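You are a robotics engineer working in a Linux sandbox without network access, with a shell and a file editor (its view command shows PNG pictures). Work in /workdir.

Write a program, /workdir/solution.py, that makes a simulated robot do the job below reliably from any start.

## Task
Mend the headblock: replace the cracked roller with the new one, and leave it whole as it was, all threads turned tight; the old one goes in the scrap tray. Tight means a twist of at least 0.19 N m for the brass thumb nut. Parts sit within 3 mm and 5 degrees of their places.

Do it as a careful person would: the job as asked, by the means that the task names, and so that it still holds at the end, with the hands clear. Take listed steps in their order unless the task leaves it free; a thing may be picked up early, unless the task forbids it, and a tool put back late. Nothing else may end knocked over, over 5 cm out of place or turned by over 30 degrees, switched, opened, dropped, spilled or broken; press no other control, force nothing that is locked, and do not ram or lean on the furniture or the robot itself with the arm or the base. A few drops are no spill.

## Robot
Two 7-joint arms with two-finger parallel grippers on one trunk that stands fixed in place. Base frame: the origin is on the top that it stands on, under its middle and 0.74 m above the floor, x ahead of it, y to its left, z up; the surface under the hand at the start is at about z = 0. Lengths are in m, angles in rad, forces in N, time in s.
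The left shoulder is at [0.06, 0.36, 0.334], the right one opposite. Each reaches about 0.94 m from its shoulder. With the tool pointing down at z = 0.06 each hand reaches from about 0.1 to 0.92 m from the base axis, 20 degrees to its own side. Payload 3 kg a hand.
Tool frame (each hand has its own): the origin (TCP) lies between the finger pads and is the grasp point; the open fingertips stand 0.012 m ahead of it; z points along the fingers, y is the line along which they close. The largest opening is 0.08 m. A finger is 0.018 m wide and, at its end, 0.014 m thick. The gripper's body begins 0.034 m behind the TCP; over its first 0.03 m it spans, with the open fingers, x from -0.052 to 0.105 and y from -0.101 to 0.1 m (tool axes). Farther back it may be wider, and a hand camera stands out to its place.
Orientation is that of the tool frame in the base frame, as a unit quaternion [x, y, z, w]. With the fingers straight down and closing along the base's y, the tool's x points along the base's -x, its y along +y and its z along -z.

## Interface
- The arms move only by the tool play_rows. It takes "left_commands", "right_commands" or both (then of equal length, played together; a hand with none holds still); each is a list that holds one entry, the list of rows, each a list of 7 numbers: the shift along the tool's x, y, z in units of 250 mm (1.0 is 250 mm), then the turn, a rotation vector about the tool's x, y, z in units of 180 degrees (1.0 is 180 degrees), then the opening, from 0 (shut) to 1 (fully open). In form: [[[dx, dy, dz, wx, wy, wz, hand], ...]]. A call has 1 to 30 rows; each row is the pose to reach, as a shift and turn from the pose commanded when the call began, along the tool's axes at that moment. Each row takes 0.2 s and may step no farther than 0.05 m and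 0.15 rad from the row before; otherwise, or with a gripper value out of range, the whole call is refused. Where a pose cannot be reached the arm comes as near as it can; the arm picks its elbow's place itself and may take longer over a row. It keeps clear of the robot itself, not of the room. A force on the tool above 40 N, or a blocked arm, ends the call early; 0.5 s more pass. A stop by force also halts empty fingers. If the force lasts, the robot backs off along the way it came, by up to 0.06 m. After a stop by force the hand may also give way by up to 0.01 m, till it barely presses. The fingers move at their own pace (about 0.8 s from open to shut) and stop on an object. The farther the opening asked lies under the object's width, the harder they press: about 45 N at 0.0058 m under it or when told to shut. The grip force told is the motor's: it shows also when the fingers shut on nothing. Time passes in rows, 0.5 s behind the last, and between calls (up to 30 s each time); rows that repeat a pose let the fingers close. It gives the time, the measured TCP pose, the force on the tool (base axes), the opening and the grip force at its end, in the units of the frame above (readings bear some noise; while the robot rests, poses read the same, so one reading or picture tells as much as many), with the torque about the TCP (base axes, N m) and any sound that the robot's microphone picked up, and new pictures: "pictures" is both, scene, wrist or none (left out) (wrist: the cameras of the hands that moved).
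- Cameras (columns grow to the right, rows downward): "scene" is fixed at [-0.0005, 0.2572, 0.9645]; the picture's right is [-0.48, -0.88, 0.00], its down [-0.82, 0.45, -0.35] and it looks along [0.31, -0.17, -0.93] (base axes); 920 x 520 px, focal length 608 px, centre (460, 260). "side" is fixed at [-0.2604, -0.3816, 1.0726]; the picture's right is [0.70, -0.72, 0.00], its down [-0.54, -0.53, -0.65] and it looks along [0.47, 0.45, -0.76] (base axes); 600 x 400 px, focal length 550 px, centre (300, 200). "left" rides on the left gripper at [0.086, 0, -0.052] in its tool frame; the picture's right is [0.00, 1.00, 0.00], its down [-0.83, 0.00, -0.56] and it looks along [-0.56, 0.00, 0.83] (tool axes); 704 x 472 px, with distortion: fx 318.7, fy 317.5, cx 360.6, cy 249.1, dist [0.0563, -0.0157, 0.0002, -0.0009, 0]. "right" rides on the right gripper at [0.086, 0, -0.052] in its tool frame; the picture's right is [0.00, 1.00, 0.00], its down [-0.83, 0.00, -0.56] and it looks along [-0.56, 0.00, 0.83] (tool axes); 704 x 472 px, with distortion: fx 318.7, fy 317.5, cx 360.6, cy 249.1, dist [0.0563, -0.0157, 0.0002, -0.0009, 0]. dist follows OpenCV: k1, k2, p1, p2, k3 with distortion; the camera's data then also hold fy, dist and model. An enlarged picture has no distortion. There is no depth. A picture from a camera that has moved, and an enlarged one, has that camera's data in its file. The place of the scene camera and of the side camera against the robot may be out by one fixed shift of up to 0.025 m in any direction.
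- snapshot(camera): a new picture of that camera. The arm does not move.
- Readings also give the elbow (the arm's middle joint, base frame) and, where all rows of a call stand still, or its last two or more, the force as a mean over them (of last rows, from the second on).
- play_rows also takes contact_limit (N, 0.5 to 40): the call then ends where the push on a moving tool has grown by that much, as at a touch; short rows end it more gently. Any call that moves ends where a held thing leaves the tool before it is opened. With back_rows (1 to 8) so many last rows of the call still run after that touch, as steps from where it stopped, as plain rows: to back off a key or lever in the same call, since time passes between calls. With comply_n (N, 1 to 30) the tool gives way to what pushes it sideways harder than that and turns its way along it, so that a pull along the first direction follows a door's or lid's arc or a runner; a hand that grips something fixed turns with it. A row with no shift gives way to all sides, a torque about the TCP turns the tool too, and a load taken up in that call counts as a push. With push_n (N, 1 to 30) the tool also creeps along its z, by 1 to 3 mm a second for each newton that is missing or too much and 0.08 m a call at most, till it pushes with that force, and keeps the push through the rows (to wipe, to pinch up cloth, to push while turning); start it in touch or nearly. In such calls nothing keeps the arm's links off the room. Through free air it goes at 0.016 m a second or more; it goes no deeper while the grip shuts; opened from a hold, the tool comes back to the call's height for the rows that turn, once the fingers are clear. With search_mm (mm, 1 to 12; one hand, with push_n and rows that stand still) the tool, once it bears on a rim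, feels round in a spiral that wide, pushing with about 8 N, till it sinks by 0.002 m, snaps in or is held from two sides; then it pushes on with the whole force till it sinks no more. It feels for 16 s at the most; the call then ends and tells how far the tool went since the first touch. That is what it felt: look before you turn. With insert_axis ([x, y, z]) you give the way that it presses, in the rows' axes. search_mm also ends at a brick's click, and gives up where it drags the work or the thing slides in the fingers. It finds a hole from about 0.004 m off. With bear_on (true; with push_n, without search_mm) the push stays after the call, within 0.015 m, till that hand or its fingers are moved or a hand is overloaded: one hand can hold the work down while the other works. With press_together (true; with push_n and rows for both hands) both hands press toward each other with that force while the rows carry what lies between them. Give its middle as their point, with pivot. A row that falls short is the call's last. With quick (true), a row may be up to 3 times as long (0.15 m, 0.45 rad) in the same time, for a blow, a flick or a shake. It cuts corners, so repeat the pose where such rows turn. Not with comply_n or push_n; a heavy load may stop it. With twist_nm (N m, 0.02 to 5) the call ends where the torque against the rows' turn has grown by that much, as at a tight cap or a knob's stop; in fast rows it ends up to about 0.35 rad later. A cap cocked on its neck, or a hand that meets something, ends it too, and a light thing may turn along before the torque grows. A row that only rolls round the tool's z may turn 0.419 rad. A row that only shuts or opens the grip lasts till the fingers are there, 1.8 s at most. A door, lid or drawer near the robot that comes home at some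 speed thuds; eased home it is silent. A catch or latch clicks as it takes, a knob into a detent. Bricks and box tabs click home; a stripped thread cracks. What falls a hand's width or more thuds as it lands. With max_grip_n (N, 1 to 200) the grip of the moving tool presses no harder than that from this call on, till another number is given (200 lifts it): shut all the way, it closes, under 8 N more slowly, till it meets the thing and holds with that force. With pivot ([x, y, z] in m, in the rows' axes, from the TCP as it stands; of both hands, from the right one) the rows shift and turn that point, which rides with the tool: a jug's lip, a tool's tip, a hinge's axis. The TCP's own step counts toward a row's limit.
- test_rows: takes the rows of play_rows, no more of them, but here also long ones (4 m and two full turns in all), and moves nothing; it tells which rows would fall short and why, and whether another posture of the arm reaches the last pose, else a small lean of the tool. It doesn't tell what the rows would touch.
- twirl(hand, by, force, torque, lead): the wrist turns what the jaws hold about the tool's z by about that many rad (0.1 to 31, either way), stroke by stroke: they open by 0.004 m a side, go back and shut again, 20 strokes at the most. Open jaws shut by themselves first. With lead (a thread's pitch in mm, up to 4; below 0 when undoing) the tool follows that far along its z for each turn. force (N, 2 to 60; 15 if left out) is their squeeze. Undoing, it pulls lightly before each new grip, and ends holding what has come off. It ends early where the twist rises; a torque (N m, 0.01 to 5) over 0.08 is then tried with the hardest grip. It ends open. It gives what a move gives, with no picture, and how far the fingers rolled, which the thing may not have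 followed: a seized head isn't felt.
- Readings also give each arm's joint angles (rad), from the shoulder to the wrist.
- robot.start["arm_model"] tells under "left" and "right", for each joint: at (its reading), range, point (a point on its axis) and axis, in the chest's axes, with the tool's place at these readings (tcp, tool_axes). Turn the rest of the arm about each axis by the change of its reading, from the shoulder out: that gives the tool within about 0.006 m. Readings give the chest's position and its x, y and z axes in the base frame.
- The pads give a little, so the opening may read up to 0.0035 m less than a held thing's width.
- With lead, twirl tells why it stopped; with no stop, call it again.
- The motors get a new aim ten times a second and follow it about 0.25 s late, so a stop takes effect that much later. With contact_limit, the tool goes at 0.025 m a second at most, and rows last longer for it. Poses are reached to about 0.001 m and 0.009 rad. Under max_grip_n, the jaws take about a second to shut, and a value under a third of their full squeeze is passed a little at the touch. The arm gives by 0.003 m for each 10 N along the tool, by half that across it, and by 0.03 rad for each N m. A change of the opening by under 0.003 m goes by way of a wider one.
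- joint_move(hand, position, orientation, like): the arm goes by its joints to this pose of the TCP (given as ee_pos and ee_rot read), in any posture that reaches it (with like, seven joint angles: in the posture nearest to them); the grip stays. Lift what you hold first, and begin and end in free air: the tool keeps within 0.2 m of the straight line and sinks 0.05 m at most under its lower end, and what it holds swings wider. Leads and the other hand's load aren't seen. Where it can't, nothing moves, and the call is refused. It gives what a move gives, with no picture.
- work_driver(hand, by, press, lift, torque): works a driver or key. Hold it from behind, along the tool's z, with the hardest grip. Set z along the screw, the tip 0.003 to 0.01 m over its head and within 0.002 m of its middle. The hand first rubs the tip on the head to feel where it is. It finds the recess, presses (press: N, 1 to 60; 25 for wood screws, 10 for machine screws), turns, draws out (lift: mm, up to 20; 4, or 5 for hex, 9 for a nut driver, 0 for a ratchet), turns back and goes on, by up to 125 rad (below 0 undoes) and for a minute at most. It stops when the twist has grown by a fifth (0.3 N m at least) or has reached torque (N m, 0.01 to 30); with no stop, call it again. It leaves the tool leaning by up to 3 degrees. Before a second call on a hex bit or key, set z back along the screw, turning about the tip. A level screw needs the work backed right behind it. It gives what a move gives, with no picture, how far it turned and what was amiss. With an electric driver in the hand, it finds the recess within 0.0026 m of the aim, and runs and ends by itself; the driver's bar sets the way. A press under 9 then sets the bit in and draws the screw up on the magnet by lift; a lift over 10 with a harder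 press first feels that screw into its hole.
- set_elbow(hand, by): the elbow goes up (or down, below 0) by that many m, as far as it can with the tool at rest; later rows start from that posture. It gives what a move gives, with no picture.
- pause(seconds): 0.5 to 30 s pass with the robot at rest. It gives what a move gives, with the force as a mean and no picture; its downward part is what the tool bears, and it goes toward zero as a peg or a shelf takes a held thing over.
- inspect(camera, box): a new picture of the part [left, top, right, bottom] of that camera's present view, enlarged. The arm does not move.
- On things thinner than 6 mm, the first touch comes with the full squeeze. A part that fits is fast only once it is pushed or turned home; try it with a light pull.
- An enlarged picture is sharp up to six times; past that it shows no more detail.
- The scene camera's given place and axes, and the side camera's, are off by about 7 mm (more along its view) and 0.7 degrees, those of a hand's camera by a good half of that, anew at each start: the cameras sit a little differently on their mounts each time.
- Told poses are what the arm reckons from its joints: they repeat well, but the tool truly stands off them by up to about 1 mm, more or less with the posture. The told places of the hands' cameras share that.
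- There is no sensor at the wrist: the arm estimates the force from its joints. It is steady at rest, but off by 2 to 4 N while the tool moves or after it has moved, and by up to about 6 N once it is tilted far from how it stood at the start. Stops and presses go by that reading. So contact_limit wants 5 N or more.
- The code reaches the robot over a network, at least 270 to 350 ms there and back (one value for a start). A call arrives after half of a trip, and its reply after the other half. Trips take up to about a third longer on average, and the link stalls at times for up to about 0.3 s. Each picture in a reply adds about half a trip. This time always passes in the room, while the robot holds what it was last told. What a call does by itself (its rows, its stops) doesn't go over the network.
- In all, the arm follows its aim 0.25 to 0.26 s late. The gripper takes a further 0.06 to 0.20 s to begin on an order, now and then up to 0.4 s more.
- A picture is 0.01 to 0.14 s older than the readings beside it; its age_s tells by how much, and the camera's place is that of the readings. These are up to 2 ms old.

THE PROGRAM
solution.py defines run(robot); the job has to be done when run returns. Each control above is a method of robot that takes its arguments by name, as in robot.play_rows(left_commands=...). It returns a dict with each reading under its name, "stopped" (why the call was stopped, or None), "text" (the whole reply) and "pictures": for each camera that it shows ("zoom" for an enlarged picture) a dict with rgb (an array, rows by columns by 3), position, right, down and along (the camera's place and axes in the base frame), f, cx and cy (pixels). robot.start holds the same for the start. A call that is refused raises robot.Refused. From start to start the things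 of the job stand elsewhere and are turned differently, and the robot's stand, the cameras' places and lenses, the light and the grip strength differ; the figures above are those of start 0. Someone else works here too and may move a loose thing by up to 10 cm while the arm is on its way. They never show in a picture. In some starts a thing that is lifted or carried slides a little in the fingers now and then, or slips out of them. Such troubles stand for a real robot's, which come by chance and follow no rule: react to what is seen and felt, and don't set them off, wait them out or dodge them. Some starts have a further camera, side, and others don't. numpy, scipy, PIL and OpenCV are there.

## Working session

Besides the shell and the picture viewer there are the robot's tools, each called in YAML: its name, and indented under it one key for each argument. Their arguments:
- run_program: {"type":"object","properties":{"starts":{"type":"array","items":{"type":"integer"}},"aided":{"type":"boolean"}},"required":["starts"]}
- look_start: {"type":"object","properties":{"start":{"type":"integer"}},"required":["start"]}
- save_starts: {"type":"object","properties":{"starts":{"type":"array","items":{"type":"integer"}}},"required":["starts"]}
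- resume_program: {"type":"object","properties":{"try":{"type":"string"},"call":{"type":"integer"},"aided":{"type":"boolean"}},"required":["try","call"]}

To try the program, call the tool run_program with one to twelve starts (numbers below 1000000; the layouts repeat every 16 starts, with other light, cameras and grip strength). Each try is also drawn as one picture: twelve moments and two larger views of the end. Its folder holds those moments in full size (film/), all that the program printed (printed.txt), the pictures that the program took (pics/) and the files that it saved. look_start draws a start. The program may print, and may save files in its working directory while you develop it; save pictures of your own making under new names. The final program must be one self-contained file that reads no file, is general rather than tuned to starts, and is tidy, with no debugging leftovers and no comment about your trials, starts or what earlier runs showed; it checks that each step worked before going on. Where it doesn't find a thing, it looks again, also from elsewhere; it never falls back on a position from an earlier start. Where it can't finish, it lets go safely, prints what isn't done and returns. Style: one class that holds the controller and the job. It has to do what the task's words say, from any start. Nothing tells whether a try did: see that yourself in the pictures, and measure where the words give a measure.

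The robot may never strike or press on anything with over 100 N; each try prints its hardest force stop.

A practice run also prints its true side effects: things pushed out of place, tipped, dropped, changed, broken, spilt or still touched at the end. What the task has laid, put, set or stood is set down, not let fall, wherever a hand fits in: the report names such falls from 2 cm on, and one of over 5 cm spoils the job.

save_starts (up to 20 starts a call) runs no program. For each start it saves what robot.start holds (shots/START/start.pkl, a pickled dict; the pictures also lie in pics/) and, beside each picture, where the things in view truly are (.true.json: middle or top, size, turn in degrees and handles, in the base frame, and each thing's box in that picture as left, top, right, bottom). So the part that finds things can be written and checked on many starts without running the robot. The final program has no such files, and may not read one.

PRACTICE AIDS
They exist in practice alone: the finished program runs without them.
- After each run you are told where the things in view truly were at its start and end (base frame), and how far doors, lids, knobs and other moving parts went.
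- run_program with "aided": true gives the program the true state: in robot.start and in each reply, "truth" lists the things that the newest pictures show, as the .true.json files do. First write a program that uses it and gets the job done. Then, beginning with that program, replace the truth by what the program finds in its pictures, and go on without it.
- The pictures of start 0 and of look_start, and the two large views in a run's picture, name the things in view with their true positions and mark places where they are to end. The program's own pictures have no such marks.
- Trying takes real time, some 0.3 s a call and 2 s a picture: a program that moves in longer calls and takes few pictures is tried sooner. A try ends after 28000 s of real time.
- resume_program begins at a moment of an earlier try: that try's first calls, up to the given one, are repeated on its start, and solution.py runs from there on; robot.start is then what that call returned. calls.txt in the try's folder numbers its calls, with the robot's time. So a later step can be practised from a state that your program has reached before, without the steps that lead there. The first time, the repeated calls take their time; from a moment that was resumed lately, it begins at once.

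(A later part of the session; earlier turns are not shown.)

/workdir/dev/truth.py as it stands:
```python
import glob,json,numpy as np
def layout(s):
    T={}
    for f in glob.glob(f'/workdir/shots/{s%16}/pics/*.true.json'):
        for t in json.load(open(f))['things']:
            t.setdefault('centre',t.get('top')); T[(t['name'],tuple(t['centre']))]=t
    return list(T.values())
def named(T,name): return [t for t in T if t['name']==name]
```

```bash
cd /workdir && cat dev/c_motion.py dev/e_dev.py dev/f_run.py
```

```text
# ---------------------------------------------------------------- the controller and the job

PITCH = 0.001
THREAD = 0.0058
SQUEEZE, UNDOING_SQUEEZE = 38, 48
ROOM_TO_TURN, ROOM_TO_GRASP, ROOM_TO_LEAN = 0.42, 0.34, 0.3
TABLE, TABLE_REACH = np.array([0.33, 0.03, 0.0]), (0.33, 0.55)
STATIONS = [((0.28, 0.05, 0.36), 0, 20), ((0.3, -0.15, 0.42), 90, 30), ((0.3, 0.12, 0.4), 90, 10)]
MORE_STATIONS = [((0.28, 0.2, 0.34), 45, 10), ((0.34, 0.05, 0.36), 170, 15), ((0.32, -0.18, 0.36), 10, 20)]
CALIBRATION_STATIONS = [(0, 0.21, 0), (0, 0.125, 0.025), (60, 0.15, 0), (120, 0.14, 0.01), (180, 0.125, 0.025), (180, 0.2, 0)]


class Trouble(Exception):
    """A step could not be done."""


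class NoWay(Trouble):
    """The robot can't bring the hand where it is wanted."""


def part(name, shape, seat, seated=True):
    """A part of the job. On its seat (in the headblock's frame) it may stand proud; off it, it has a pose or is lost."""
    return SimpleNamespace(name=name, shape=shape, seat=seat, seated=seated, proud=0.0, pose=None, lost=False)


class HeadblockMender:
    def __init__(self, robot):
        self.robot = robot
        self.state = robot.start
        self.arms = {hand: read_arm(robot.start, hand) for hand in SIDE}
        self.aims = {hand: self.measured(hand) for hand in SIDE}
        self.doubt = {hand: 1.0 for hand in SIDE}
        self.openings = {hand: FULL_OPENING for hand in SIDE}
        self.hand = 'right'
        self.mounts = {hand: np.zeros(6) for hand in SIDE}
        self.calibrated = set()
        self.shunned = None
        self.views = []
        self.empty = np.zeros(ROOM.shape[:3], bool)
        self.block = self.leaflet = self.scrap_tray = self.spares_tray = None
        self.nuts = [part('nut', NUT, stud + NUT_SEAT * UP) for stud in STUDS]
        self.cover = part('cover', COVER, COVER_SEAT * UP)
        self.old_roller = part('cracked roller', OLD_ROLLER, SPINDLE + ROLLER_SEAT * UP)
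        self.new_roller = part('new roller', NEW_ROLLER, SPINDLE + ROLLER_SEAT * UP, seated=False)
        self.parts = self.nuts + [self.cover, self.old_roller, self.new_roller]
        self.cover_bearing = 0.0
        self.held = self.grip = None

    # ------------------------------------------------------------ readings and rows

    def call(self, control, **arguments):
        try:
            reply = getattr(self.robot, control)(**arguments)
        except self.robot.Refused as refusal:
            raise NoWay(f'the robot refuses ({refusal})') from refusal
        if 'left_ee_pos' in reply:
            self.state = reply
        return reply

    def reading(self, name, hand=None):
        return np.array(self.state[f'{hand or self.hand}_{name}'])

    def measured(self, hand=None):
        return placed(self.reading('ee_pos', hand), Rotation.from_quat(self.reading('ee_rot', hand)).as_matrix())

    @property
    def aim(self):
        """The pose last commanded, which the rows of the next call start from."""
        return self.aims[self.hand]

    @property
    def arm(self):
        return self.arms[self.hand]

    def rows(self, poses, openings):
        rows, last = [], np.zeros(3)
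        for pose, opening in zip(poses, openings):
            turn = turn_between(self.aim.axes, pose.axes)
            the_long_way = turn * (1 - 2 * np.pi / max(np.linalg.norm(turn), 1e-6))
            last = turn if np.linalg.norm(turn - last) < np.pi else the_long_way
            rows.append([*((pose.at - self.aim.at) @ self.aim.axes / 0.25), *(last / np.pi), opening / FULL_OPENING])
        return [np.array(rows).tolist()]

    def play(self, poses, openings=None, touching=False, **limits):
        """Plays the poses; tells whether the tool got to the last one. A stop that no limit asked for is a trouble."""
        openings = openings or [self.openings[self.hand]] * len(poses)
        for first in range(0, len(poses), 30):
            batch, grips = poses[first:first + 30], openings[first:first + 30]
            start = self.aim
            reply = self.call('play_rows', **{f'{self.hand}_commands': self.rows(batch, grips)}, **limits)
            self.openings[self.hand] = grips[-1]
            end, now = batch[-1], self.measured()
            off = turn_between(end.axes, now.axes)
            if reply['stopped'] or np.linalg.norm(now.at - end.at) > 0.005 or np.linalg.norm(off) > 0.05:
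                self.note('stop', reply['stopped'], now.at, end.at, self.reading('wrist_force'))  # dev
                way = end.at - start.at
                if 'contact_limit' in limits and self.still_held():
                    now = placed(start.at + way * ((now.at - start.at) @ way) / (way @ way), end.axes)
                self.aims[self.hand], self.doubt[self.hand] = now, 1.0
                self.check_hold()
                if reply['stopped'] and not limits:
                    raise Trouble('the arm met something')
                return False
            self.doubt[self.hand] += 0.01 + (np.linalg.norm(end.at - start.at) / 0.2) ** 2
            gain = 0.0 if touching else self.doubt[self.hand] / (self.doubt[self.hand] + 1)
            self.doubt[self.hand] *= 1 - gain
            self.aims[self.hand] = placed(end.at + gain * (now.at - end.at), end.axes @ turned(min(gain, 0.25) * off))
            self.check_hold()
        return True

    def still_held(self):
        return not self.held or self.reading('gripper_width') > self.held.shape.widths[0] - 0.003

    def check_hold(self):
        if not self.still_held():
            part, self.held = self.held, None
            part.lost = not part.seated
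            part.pose = placed(at_height(self.aim.at, part.shape.half[2]), spun(bearing_of(part.pose)))
            raise Trouble(f'the {part.name} slipped out of the fingers')

    @property
    def load(self):
        """The held part as a box in the tool's frame."""
        if self.held:
            corners = carried(self.grip, corners_of(self.held.shape))
            return (*self.grip.at[:2], *np.ptp(corners, axis=0)[:2] / 2, corners[:, 2].max())
        return None

    def shift(self, point, axes=None, step=0.04, **limits):
        goal = placed(point, self.aim.axes if axes is None else axes)
        return self.play(glide(self.aim, goal, step), **limits)

    def set_jaws(self, opening, **limits):
        self.play([self.aim], [opening], touching=True, **limits)
        return float(self.reading('gripper_width'))

    def in_reach(self, poses):
        poses = poses[::-1][::int(np.ceil(len(poses) / 30))][::-1]
        rows = self.rows(poses, [self.openings[self.hand]] * len(poses))
        return 'fall short' not in self.call('test_rows', **{f'{self.hand}_commands': rows})['text']

    def swing(self, pose, posture):
        """Goes to the pose by the joints; tells whether the robot agreed to."""
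        try:
            reply = self.call('joint_move', hand=self.hand, position=pose.at.tolist(), like=posture.tolist(),
                              orientation=Rotation.from_matrix(pose.axes).as_quat().tolist())
        except NoWay:
            return False
        there = not reply['stopped'] and np.linalg.norm(self.measured().at - pose.at) < 0.004
        self.aims[self.hand], self.doubt[self.hand] = pose if there else self.measured(), 0.5
        self.check_hold()
        if reply['stopped']:
            raise Trouble('the arm met something')
        return there

    # ------------------------------------------------------------ planning and travel

    def other_balls(self):
        return arm_balls(self.arms[OTHER[self.hand]], self.reading('joint angles', OTHER[self.hand]))

    def follow(self, postures, sequences):
        """The postures after each pose of the sequences, and the least margin on each."""
        margins, visited, other = np.inf, [], self.other_balls()
        for poses in zip(*sequences):
            postures, miss = inverse(self.arm, postures, np.array([pose.at for pose in poses]),
                                     np.array([pose.axes for pose in poses]))
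            margin = np.where(miss < 0.002, posture_margin(self.arm, postures, other), -0.05 - miss)
            margins = np.minimum(margins, margin)
            visited.append(postures)
        return visited, margins

    def plans(self, sequences, costs, tops, opening, wanted=0.015):
        """Ranks sequences of poses, best first, each with the posture that suits it."""
        swivels = np.array([-0.4, 0.0, 0.4, 0.8])
        repeated = [sequence for sequence in sequences for _ in swivels]
        seeds = [seed_posture(self.arm, sequence[0], swivel) for sequence in sequences for swivel in swivels]
        visited, margins = self.follow(np.array(seeds), repeated)
        margins = margins.reshape(len(sequences), -1)
        scores = np.minimum(margins, 0.025) - 0.002 * np.abs(swivels - 0.3)
        found, tops = [], tops[tops[:, 2] > TRAY_FLOOR + 0.001]
        for index, (sequence, cost) in enumerate(zip(sequences, costs)):
            best = scores[index].argmax()
            if margins[index, best] < -0.012:
                continue
            room = min(hand_margin(pose, opening, tops, None if step else self.load) for step, pose in enumerate(sequence))
            found.append(SimpleNamespace(
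                index=index, poses=sequence, posture=visited[0][index * len(swivels) + best], room=room,
                margin=margins[index, best], score=scores[index, best] + min(room, wanted) - cost))
        return sorted(found, key=lambda plan: -plan.score)

    def route(self, goal, sweep, tops):
        """Up, across and down to the goal, no higher than the things on the way ask for."""
        start, opening, load = self.aim, float(self.reading('gripper_width')), self.load
        for height in np.arange(min(start.at[2], goal.at[2]), 0.46, 0.015):
            first, last = (placed(at_height(pose.at, max(height, pose.at[2])), pose.axes) for pose in (start, goal))
            if all(hand_margin(pose, opening, tops, load) > 0.02 for pose in glide(first, last, 0.015, 0.07, sweep)):
                break
        rise = glide(start, first) + [first] if first.at[2] > start.at[2] + 1e-4 else []
        sink = [last] + glide(last, goal) if last.at[2] > goal.at[2] + 1e-4 else []
        return rise + glide(first, last, sweep=sweep) + sink

    def travel(self, plan, tops):
        """Brings the hand to the plan's first pose, in a posture that can do the rest."""
        goal, posture = plan.poses[0], self.reading('joint angles')
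        sweep = wrapped(yaw_of(goal.axes) - yaw_of(self.aim.axes))
        bearings = (plan.posture[0] + plan.posture[2]) - (posture[0] + posture[2])
        by_joints = self.arm.side * (bearings - (plan.posture[6] - posture[6]))
        sweep += 2 * np.pi * np.round((by_joints - sweep) / (2 * np.pi))
        path = self.route(goal, sweep, tops)
        rest = plan.poses[1:]
        start_margin = posture_margin(self.arm, posture, self.other_balls())[0]
        if self.follow(posture, [path + rest])[1][0] > min(plan.margin, start_margin, 0.012) - 0.004:
            if self.in_reach(path + rest):
                return self.play(path)
        return self.change_posture(plan, tops) and (not rest or self.in_reach(rest))

    def change_posture(self, plan, tops):
        goal, opening = plan.poses[0], float(self.reading('gripper_width'))
        for height in np.arange(min(self.aim.at[2], goal.at[2]), 0.46, 0.03):
            ends = [placed(at_height(pose.at, max(height, pose.at[2])), pose.axes) for pose in (self.aim, goal)]
            first = inverse(self.arm, self.reading('joint angles'), ends[0].at, ends[0].axes)[0][0]
            last = inverse(self.arm, plan.posture, ends[1].at, ends[1].axes)[0][0]
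            _, _, tcps, tools = forward(self.arm, np.linspace(first, last, 20))
            if min(hand_margin(placed(tcp, tool), opening, tops, self.load) for tcp, tool in zip(tcps, tools)) > 0.03 \
                    and tcps[:, 2].min() > 0.07:
                break
        if ends[0].at[2] > self.aim.at[2] + 1e-4:
            self.shift(ends[0].at)
        return self.swing(ends[1], last) and (ends[1].at[2] < goal.at[2] + 1e-4 or self.shift(goal.at, goal.axes))

    def go(self, plans, tops):
        """Travels to the start of the best plan that the robot can follow."""
        for plan in plans[:6]:
            self.note('plan', plan.index, 'margin %.3f room %.3f' % (plan.margin, plan.room), plan.poses[-1].at, 'yaw %.0f' % np.degrees(yaw_of(plan.poses[0].axes)))  # dev
            if self.travel(plan, tops):
                return plan
        raise NoWay('the arm finds no way there')

    def park(self):
        """Folds the arm away, high up, with the flat of its shoulder toward the work."""
        posture = np.array([0.6, -0.1, -0.86, 1.75, -0.08, 1.45, -0.8])
        _, _, tcp, tool = forward(self.arm, posture)
        self.shift(at_height(self.aim.at, max(self.aim.at[2], 0.4)))
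        self.swing(placed(tcp[0], tool[0]), posture)

    def change_hands(self):
        """Parks the working arm and brings the other one over the table."""
        self.park()
        self.hand = OTHER[self.hand]
        self.note('HAND', self.hand)  # dev
        ready = placed([0.36, -0.05 * self.arm.side, 0.4], pointing_down(self.arm.side * np.pi / 4))
        self.swing(ready, inverse(self.arm, seed_posture(self.arm, ready, 0.3), ready.at, ready.axes)[0][0])

    def ease(self, hand, places):
        """How well an arm lies for the places: (point, least distance from the shoulder that the work there wants)."""
        distances = np.array([apart(point, self.arms[hand].points[0]) for point, _ in places])
        lack = min(0.0, *(distances - [least for _, least in places]), *(0.8 - distances))
        return lack + 0.015 * (hand == self.hand) - 0.2 * (hand == self.shunned)

    def note(self, *what):  # dev
        np.set_printoptions(precision=4, suppress=True, linewidth=200)  # dev
        with open('log.txt', 'a') as log:  # dev
            print('%.1f' % self.state['time_s'], *what, file=log)  # dev

    def record(self):  # dev
        import pickle  # dev
        keep = {key: value for key, value in self.__dict__.items() if key not in ('robot', 'views', 'state', 'arms')}  # dev
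        keep['empty'] = np.packbits(self.empty)  # dev
        keep['state'] = {key: value for key, value in self.state.items() if key not in ('pictures', 'arm_model', 'text')}  # dev
        with open('states.pkl', 'ab') as out:  # dev
            pickle.dump(keep, out)  # dev

    def true(self, part, pose):  # dev
        things = [thing for thing in self.state.get('truth', []) if thing['name'].endswith(part.name) and 'centre' in thing]  # dev
        return 'true off %s' % (1e3 * min((pose.at - thing['centre'] for thing in things), key=np.linalg.norm)).round(1) if things else ''  # dev


def run(robot):
    HeadblockMender(robot).mend()
```

```bash
cd /workdir && cat dev/a_geom.py; cat dev/lib.py; cat dev/lg
```

```text
"""Mends the headblock: nuts off, cover off, roller swapped, cover on, nuts tight."""
from contextlib import suppress
from types import SimpleNamespace

import cv2
import numpy as np
from scipy import ndimage
from scipy.spatial import cKDTree
from scipy.spatial.transform import Rotation

UP = np.array([0.0, 0.0, 1.0])
SIDE = {'right': 1.0, 'left': -1.0}
OTHER = {'right': 'left', 'left': 'right'}
FULL_OPENING = 0.08
FINGERTIP = 0.012


# ---------------------------------------------------------------- poses

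def turned(vector):
    return Rotation.from_rotvec(vector).as_matrix()


def turn_between(first, second):
    """The rotation vector that takes the first axes to the second, in the first axes."""
    return Rotation.from_matrix(first.T @ second).as_rotvec()


def spun(yaw):
    return turned(yaw * UP)


def pointing_down(yaw, lean=0.0):
    """Tool axes with the camera looking toward yaw; a lean raises the camera's side."""
    return spun(yaw) @ np.diag([-1.0, 1.0, -1.0]) @ turned([0.0, lean, 0.0])


def yaw_of(axes):
    return np.arctan2(-axes[0, 1], axes[1, 1])


def heading(yaw):
    return np.array([np.cos(yaw), np.sin(yaw), 0.0])


def wrapped(angle, period=2 * np.pi):
    return (angle + period / 2) % period - period / 2


def at_height(point, z):
    return np.array([point[0], point[1], z])


def apart(first, second):
    return np.hypot(first[..., 0] - second[..., 0], first[..., 1] - second[..., 1])


def placed(point, axes):
    return SimpleNamespace(at=np.array(point, float), axes=axes)


def raised(pose, by):
    return placed(pose.at + by * UP, pose.axes)


def within(frame, pose):
    """The pose in the frame's own axes."""
    return placed((pose.at - frame.at) @ frame.axes, frame.axes.T @ pose.axes)


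def joined(frame, pose):
    """The pose, given in the frame's own axes, in the base frame."""
    return placed(frame.at + frame.axes @ pose.at, frame.axes @ pose.axes)


def glide(start, end, step=0.04, turn=0.14, sweep=None):
    """Poses from start (left out) to end; sweep is the change of yaw, if not the shortest."""
    if sweep is None:
        sweep = wrapped(yaw_of(end.axes) - yaw_of(start.axes))
    tilt = turn_between(spun(sweep) @ start.axes, end.axes)
    count = max(np.linalg.norm(end.at - start.at) / step, (abs(sweep) + np.linalg.norm(tilt)) / turn)
    count = max(1, int(np.ceil(count)))
    return [placed(start.at + share * (end.at - start.at), spun(share * sweep) @ start.axes @ turned(share * tilt))
            for share in np.arange(1, count + 1) / count]


# ---------------------------------------------------------------- the arms and what they must miss

def read_arm(start, hand):
    model, chest = start['arm_model'][hand], np.array(start['chest position'])
    frame = np.array(start['chest axes']).T
    low, high = np.array(model['range']).T
    axes = np.array(model['axis']) @ frame.T
    return SimpleNamespace(
        zero=np.array(model['at']), low=low, high=high, side=SIDE[hand],
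        points=np.array(model['point']) @ frame.T + chest, axes=axes / np.linalg.norm(axes, axis=1)[:, None],
        tcp=frame @ model['tcp'] + chest,
        tool=Rotation.from_matrix(frame @ np.array(model['tool_axes']).T).as_matrix())


def forward(arm, postures):
    """Joint points, joint axes, TCP and tool axes for many postures."""
    postures = np.atleast_2d(postures)
    frame, shift = np.tile(np.eye(3), (len(postures), 1, 1)), np.zeros((len(postures), 3))
    points, axes = [], []
    for joint in range(7):
        points.append(frame @ arm.points[joint] + shift)
        axes.append(frame @ arm.axes[joint])
        frame = frame @ turned(np.outer(postures[:, joint] - arm.zero[joint], arm.axes[joint]))
        shift = points[-1] - frame @ arm.points[joint]
    return np.stack(points, 1), np.stack(axes, 1), frame @ arm.tcp + shift, frame @ arm.tool


def inverse(arm, postures, at, tool_axes, rounds=25):
    """The nearest postures that reach the poses, and by how much each misses."""
    postures = np.atleast_2d(postures).copy()
    for _ in range(rounds):
        points, axes, tcp, tool = forward(arm, postures)
        twist = Rotation.from_matrix(tool_axes @ tool.transpose(0, 2, 1)).as_rotvec()
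        error = np.hstack([at - tcp, 0.3 * twist])
        miss = np.linalg.norm(error, axis=1)
        if miss.max() < 3e-4:
            break
        rates = np.concatenate([np.cross(axes, tcp[:, None] - points), 0.3 * axes], 2)
        damped = rates.transpose(0, 2, 1) @ rates + 1e-4 * np.eye(6)
        change = (rates @ np.linalg.solve(damped, error[..., None]))[..., 0]
        change *= np.minimum(1, 0.4 / (np.abs(change).max(1, keepdims=True) + 1e-9))
        postures = np.clip(postures + change, arm.low, arm.high)
    return postures, miss


def seed_posture(arm, pose, swivel):
    """A rough elbow-up posture for the pose, with the elbow swung outward by swivel."""
    reach = pose.at - arm.points[0]
    bearing = arm.side * np.arctan2(reach[1], reach[0])
    middle = (arm.low[6] + arm.high[6]) / 2
    roll = middle + wrapped(bearing - arm.side * yaw_of(pose.axes) + 0.5 * swivel - middle)
    posture = [bearing - swivel, 0.4, swivel, 2.2, -0.8 * swivel, 0.6, roll]
    return np.clip(posture, arm.low + 0.1, arm.high - 0.1)


def arm_balls(arm, postures):
    """The arm as balls: 7 for its foot and shoulder, then the links, then 9 for the hand."""
    points, axes, tcp, tool = forward(arm, postures)
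    shoulder, upper, elbow, wrist = points[:, 0], points[:, 2], points[:, 3], points[:, 5]
    forearm = axes[:, 4] * np.sign(np.sum(axes[:, 4] * (wrist - elbow), 1))[:, None]
    x, y, z = tool[..., 0], tool[..., 1], tool[..., 2]
    balls = [(shoulder - k * UP, r) for k, r in ((0.29, 0.095), (0.21, 0.08), (0.13, 0.07), (0.06, 0.07))]
    balls += [(shoulder + k * axes[:, 1], 0.065) for k in (-0.07, 0, 0.07)]
    balls += [(shoulder + k * (upper - shoulder), 0.065) for k in (0.25, 0.45, 0.65, 0.85)]
    balls += [(elbow + k * axes[:, 3], 0.06) for k in (-0.055, 0, 0.055)]
    balls += [(wrist - k * forearm, 0.058) for k in (0.33, 0.27, 0.21)]
    balls += [(wrist - k * forearm - 0.075 * axes[:, 5], 0.04) for k in (0.14, 0.07, 0)]
    balls += [(wrist, 0.055)]
    balls += [(tcp - k * z, 0.05) for k in (0.245, 0.19, 0.135)]
    balls += [(tcp - 0.066 * z + k * y, 0.035) for k in (-0.07, -0.035, 0, 0.035, 0.07)]
    balls += [(tcp - 0.062 * z + 0.085 * x, 0.035)]
    return np.stack([centre for centre, _ in balls], 1), np.array([radius for _, radius in balls])


def posture_margin(arm, postures, other_balls):
    """How far the postures stay from the trunk, the other arm, the own foot and the joints' ends."""
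    postures = np.atleast_2d(postures)
    centres, radii = arm_balls(arm, postures)
    moving, sizes = centres[:, 7:], radii[7:]
    trunk = np.hypot(moving[..., 0], moving[..., 1]) - 0.03 - sizes
    bracket = np.maximum(np.abs(moving - [0.0, 0.0, 0.05]) - [0.075, 0.035, 0.06], 0)
    bracket = np.linalg.norm(bracket, axis=2) - sizes
    other = np.linalg.norm(moving[:, :, None] - other_balls[0][0], axis=3) - sizes[:, None] - other_balls[1]
    own = np.linalg.norm(centres[:, -10:, None] - centres[:, None, :7], axis=3) - radii[-10:, None] - radii[:7]
    joints = 0.2 * np.minimum(postures - arm.low, arm.high - postures).min(1)
    return np.min([trunk.min(1), bracket.min(1), other.min((1, 2)), own.min((1, 2)), joints], axis=0)


def hand_margin(pose, opening, tops, load=None):
    """How far the hand stays from the tops of things. Each box is (x, y, half x, half y, lowest z)."""
    local = (tops[apart(tops, pose.at) < 0.3] - pose.at) @ pose.axes
    if not len(local):
        return 0.1
    half = opening / 2
    boxes = [(0, 0, 0.052, 0.101, -0.034), (0.08, 0, 0.032, 0.03, -0.032),
             (0, 0, 0.009, half + 0.014, FINGERTIP), (0, 0, 0.011, half + 0.034, -0.008)]
    boxes = np.array(boxes + ([load] if load else []))
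    beyond = np.stack([np.abs(local[:, None, 0] - boxes[:, 0]) - boxes[:, 2],
                       np.abs(local[:, None, 1] - boxes[:, 1]) - boxes[:, 3],
                       local[:, None, 2] - boxes[:, 4]], 2)
    return (np.linalg.norm(np.maximum(beyond, 0), axis=2) + np.minimum(beyond.max(2), 0)).min()


import sys,pickle,glob,json,time
sys.path.insert(0,'/workdir/dev')
from truth import *
for _f in ('a_geom','b_vision'):
    exec(compile(open(f'/workdir/dev/{_f}.py').read(),_f+'.py','exec'))
np.set_printoptions(precision=4,suppress=True,linewidth=170)
def load(f):
    if f.endswith('.pkl'): return pickle.load(open(f,'rb'))
    p=json.load(open(f[:-4]+'.json')); p['rgb']=cv2.imread(f)[...,::-1].copy(); return p
def draw(view, items, zoom=3, pad=25, size=None):
    eye=eye_of(view); P=[]
    for shape,pose in items:
        p,_=edges_of(shape,(eye.at-pose.at)@pose.axes); P.append(project(view,carried(pose,p)))
    P=np.vstack(P); H,W=view.clear.shape; P=P[(P>0).all(1)&(P<[W,H]).all(1)]
    if not len(P): return np.zeros((size or 50,size or 50,3),np.uint8)
    lo=np.maximum(P.min(0)-pad,0).astype(int); hi=np.minimum(P.max(0)+pad,[W,H]).astype(int)
    im=(view.rgb*(0.6+0.4*view.clear[...,None]))[lo[1]:hi[1],lo[0]:hi[0],::-1].astype(np.uint8)
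    if size: zoom=size/max(im.shape[:2])
    im=cv2.resize(im,None,fx=zoom,fy=zoom,interpolation=cv2.INTER_CUBIC)
    for x,y in (P-lo+.5)*zoom-.5: cv2.circle(im,(int(round(x*8)),int(round(y*8))),8,(255,0,255),-1,cv2.LINE_AA,3)
    if size:
        o=np.zeros((size,size,3),np.uint8); im=im[:size,:size]; o[:im.shape[0],:im.shape[1]]=im; im=o
    return im
def sheet(ims,cols,out='/workdir/tmp/a.png'):
    h=max(i.shape[0] for i in ims); w=max(i.shape[1] for i in ims)
    ims=[np.pad(i,((0,h-i.shape[0]),(0,w-i.shape[1]),(0,0))) for i in ims]
    while len(ims)%cols: ims.append(ims[0]*0)
    cv2.imwrite(out,np.vstack([np.hstack(ims[i:i+cols]) for i in range(0,len(ims),cols)]))
def shp(**k): return shaped(**k)
def response(views, shape, poses):
    """mean contrast exactly on the model's edges"""
    tot=[]
    for v,p in zip(views,poses if isinstance(poses,list) else [poses]*len(views)):
        f=probe(v,shape,p,0)
        if f: tot.append(firmness(f.contrast[:,0]).mean()+0.002*f.change[:,0].mean())
    return np.mean(tot) if tot else 0
def tune(views, make, x0, steps, poses):
    from scipy.optimize import minimize
    x0=np.array(x0,float); steps=np.array(steps,float)
    r=minimize(lambda d:-response(views,make(*(x0+d*steps)),poses),np.zeros(len(x0)),method='Nelder-Mead',options=dict(initial_simplex=np.vstack([np.zeros(len(x0)),np.eye(len(x0))]),xatol=.02,fatol=1e-4))
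    return (x0+r.x*steps),-r.fun
def mk(f,mount,opening=.08):
    p=load(f); v=view_of(p,mount)
    if 'ee' in p:
        tool=placed(p['ee'][0],Rotation.from_quat(p['ee'][1]).as_matrix())
        for side in (-1,1): hide(v,carried(tool,finger_corners(opening,side)))
    return v
def states(d):
    out=[]
    with open(d+'/states.pkl','rb') as f:
        while True:
            try: out.append(pickle.load(f))
            except EOFError: return out
def shot(run,n,held=True):
    """view of look number n of a dev run, with its state"""
    d='/workdir/runs/'+run
    S=[s for s in states(d)]; seen={}
    for s in S: seen.setdefault(s['shot'],s)
    st=seen[n]; files=[f for f in sorted(glob.glob(d+'/pics/*_right.png')+glob.glob(d+'/pics/*_left.png'),key=lambda f:int(f.split('/')[-1].split('_')[0])) if '/000_' not in f]; h=st['hand']
    v=view_of(load(files[n-min(seen)]),S[-1]['mounts'][h] if 'mounts' in st else S[-1]['mount']); r=st['state']
    v.tool=placed(r[h+'_ee_pos'],Rotation.from_quat(r[h+'_ee_rot']).as_matrix()); v.st=SimpleNamespace(**st); v.file=files[n-min(seen)]
    for side in (-1,1): hide(v,carried(v.tool,finger_corners(r[h+'_gripper_width'],side)))
    return v
def looks(run,pattern):
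    """numbers of the looks after which a log line matches"""
    import re; out=[]; n=0
    for l in open('/workdir/runs/'+run+'/log.txt'):
        w=l.split()
        if len(w)>2 and w[1]=='look': n=int(w[2])
        if re.search(pattern,l): out.append(n)
    return out
#!/bin/bash
# lg run t0 t1 [exclude regex]
awk -v a=$2 -v b=$3 '$1>=a && $1<=b' /workdir/runs/$1/log.txt | grep -v -E " (${4:-look|sight|regrip}) " | sed 's/stopped in row/row/; s/(right hand): the force on the tool changed by as much as was asked; the commanded pose now lies on the row.s line, as far along as the tool got/contact/; s/; the commanded pose is now the measured one//; s/(right hand)//; s/  */ /g' | cut -c1-190
```

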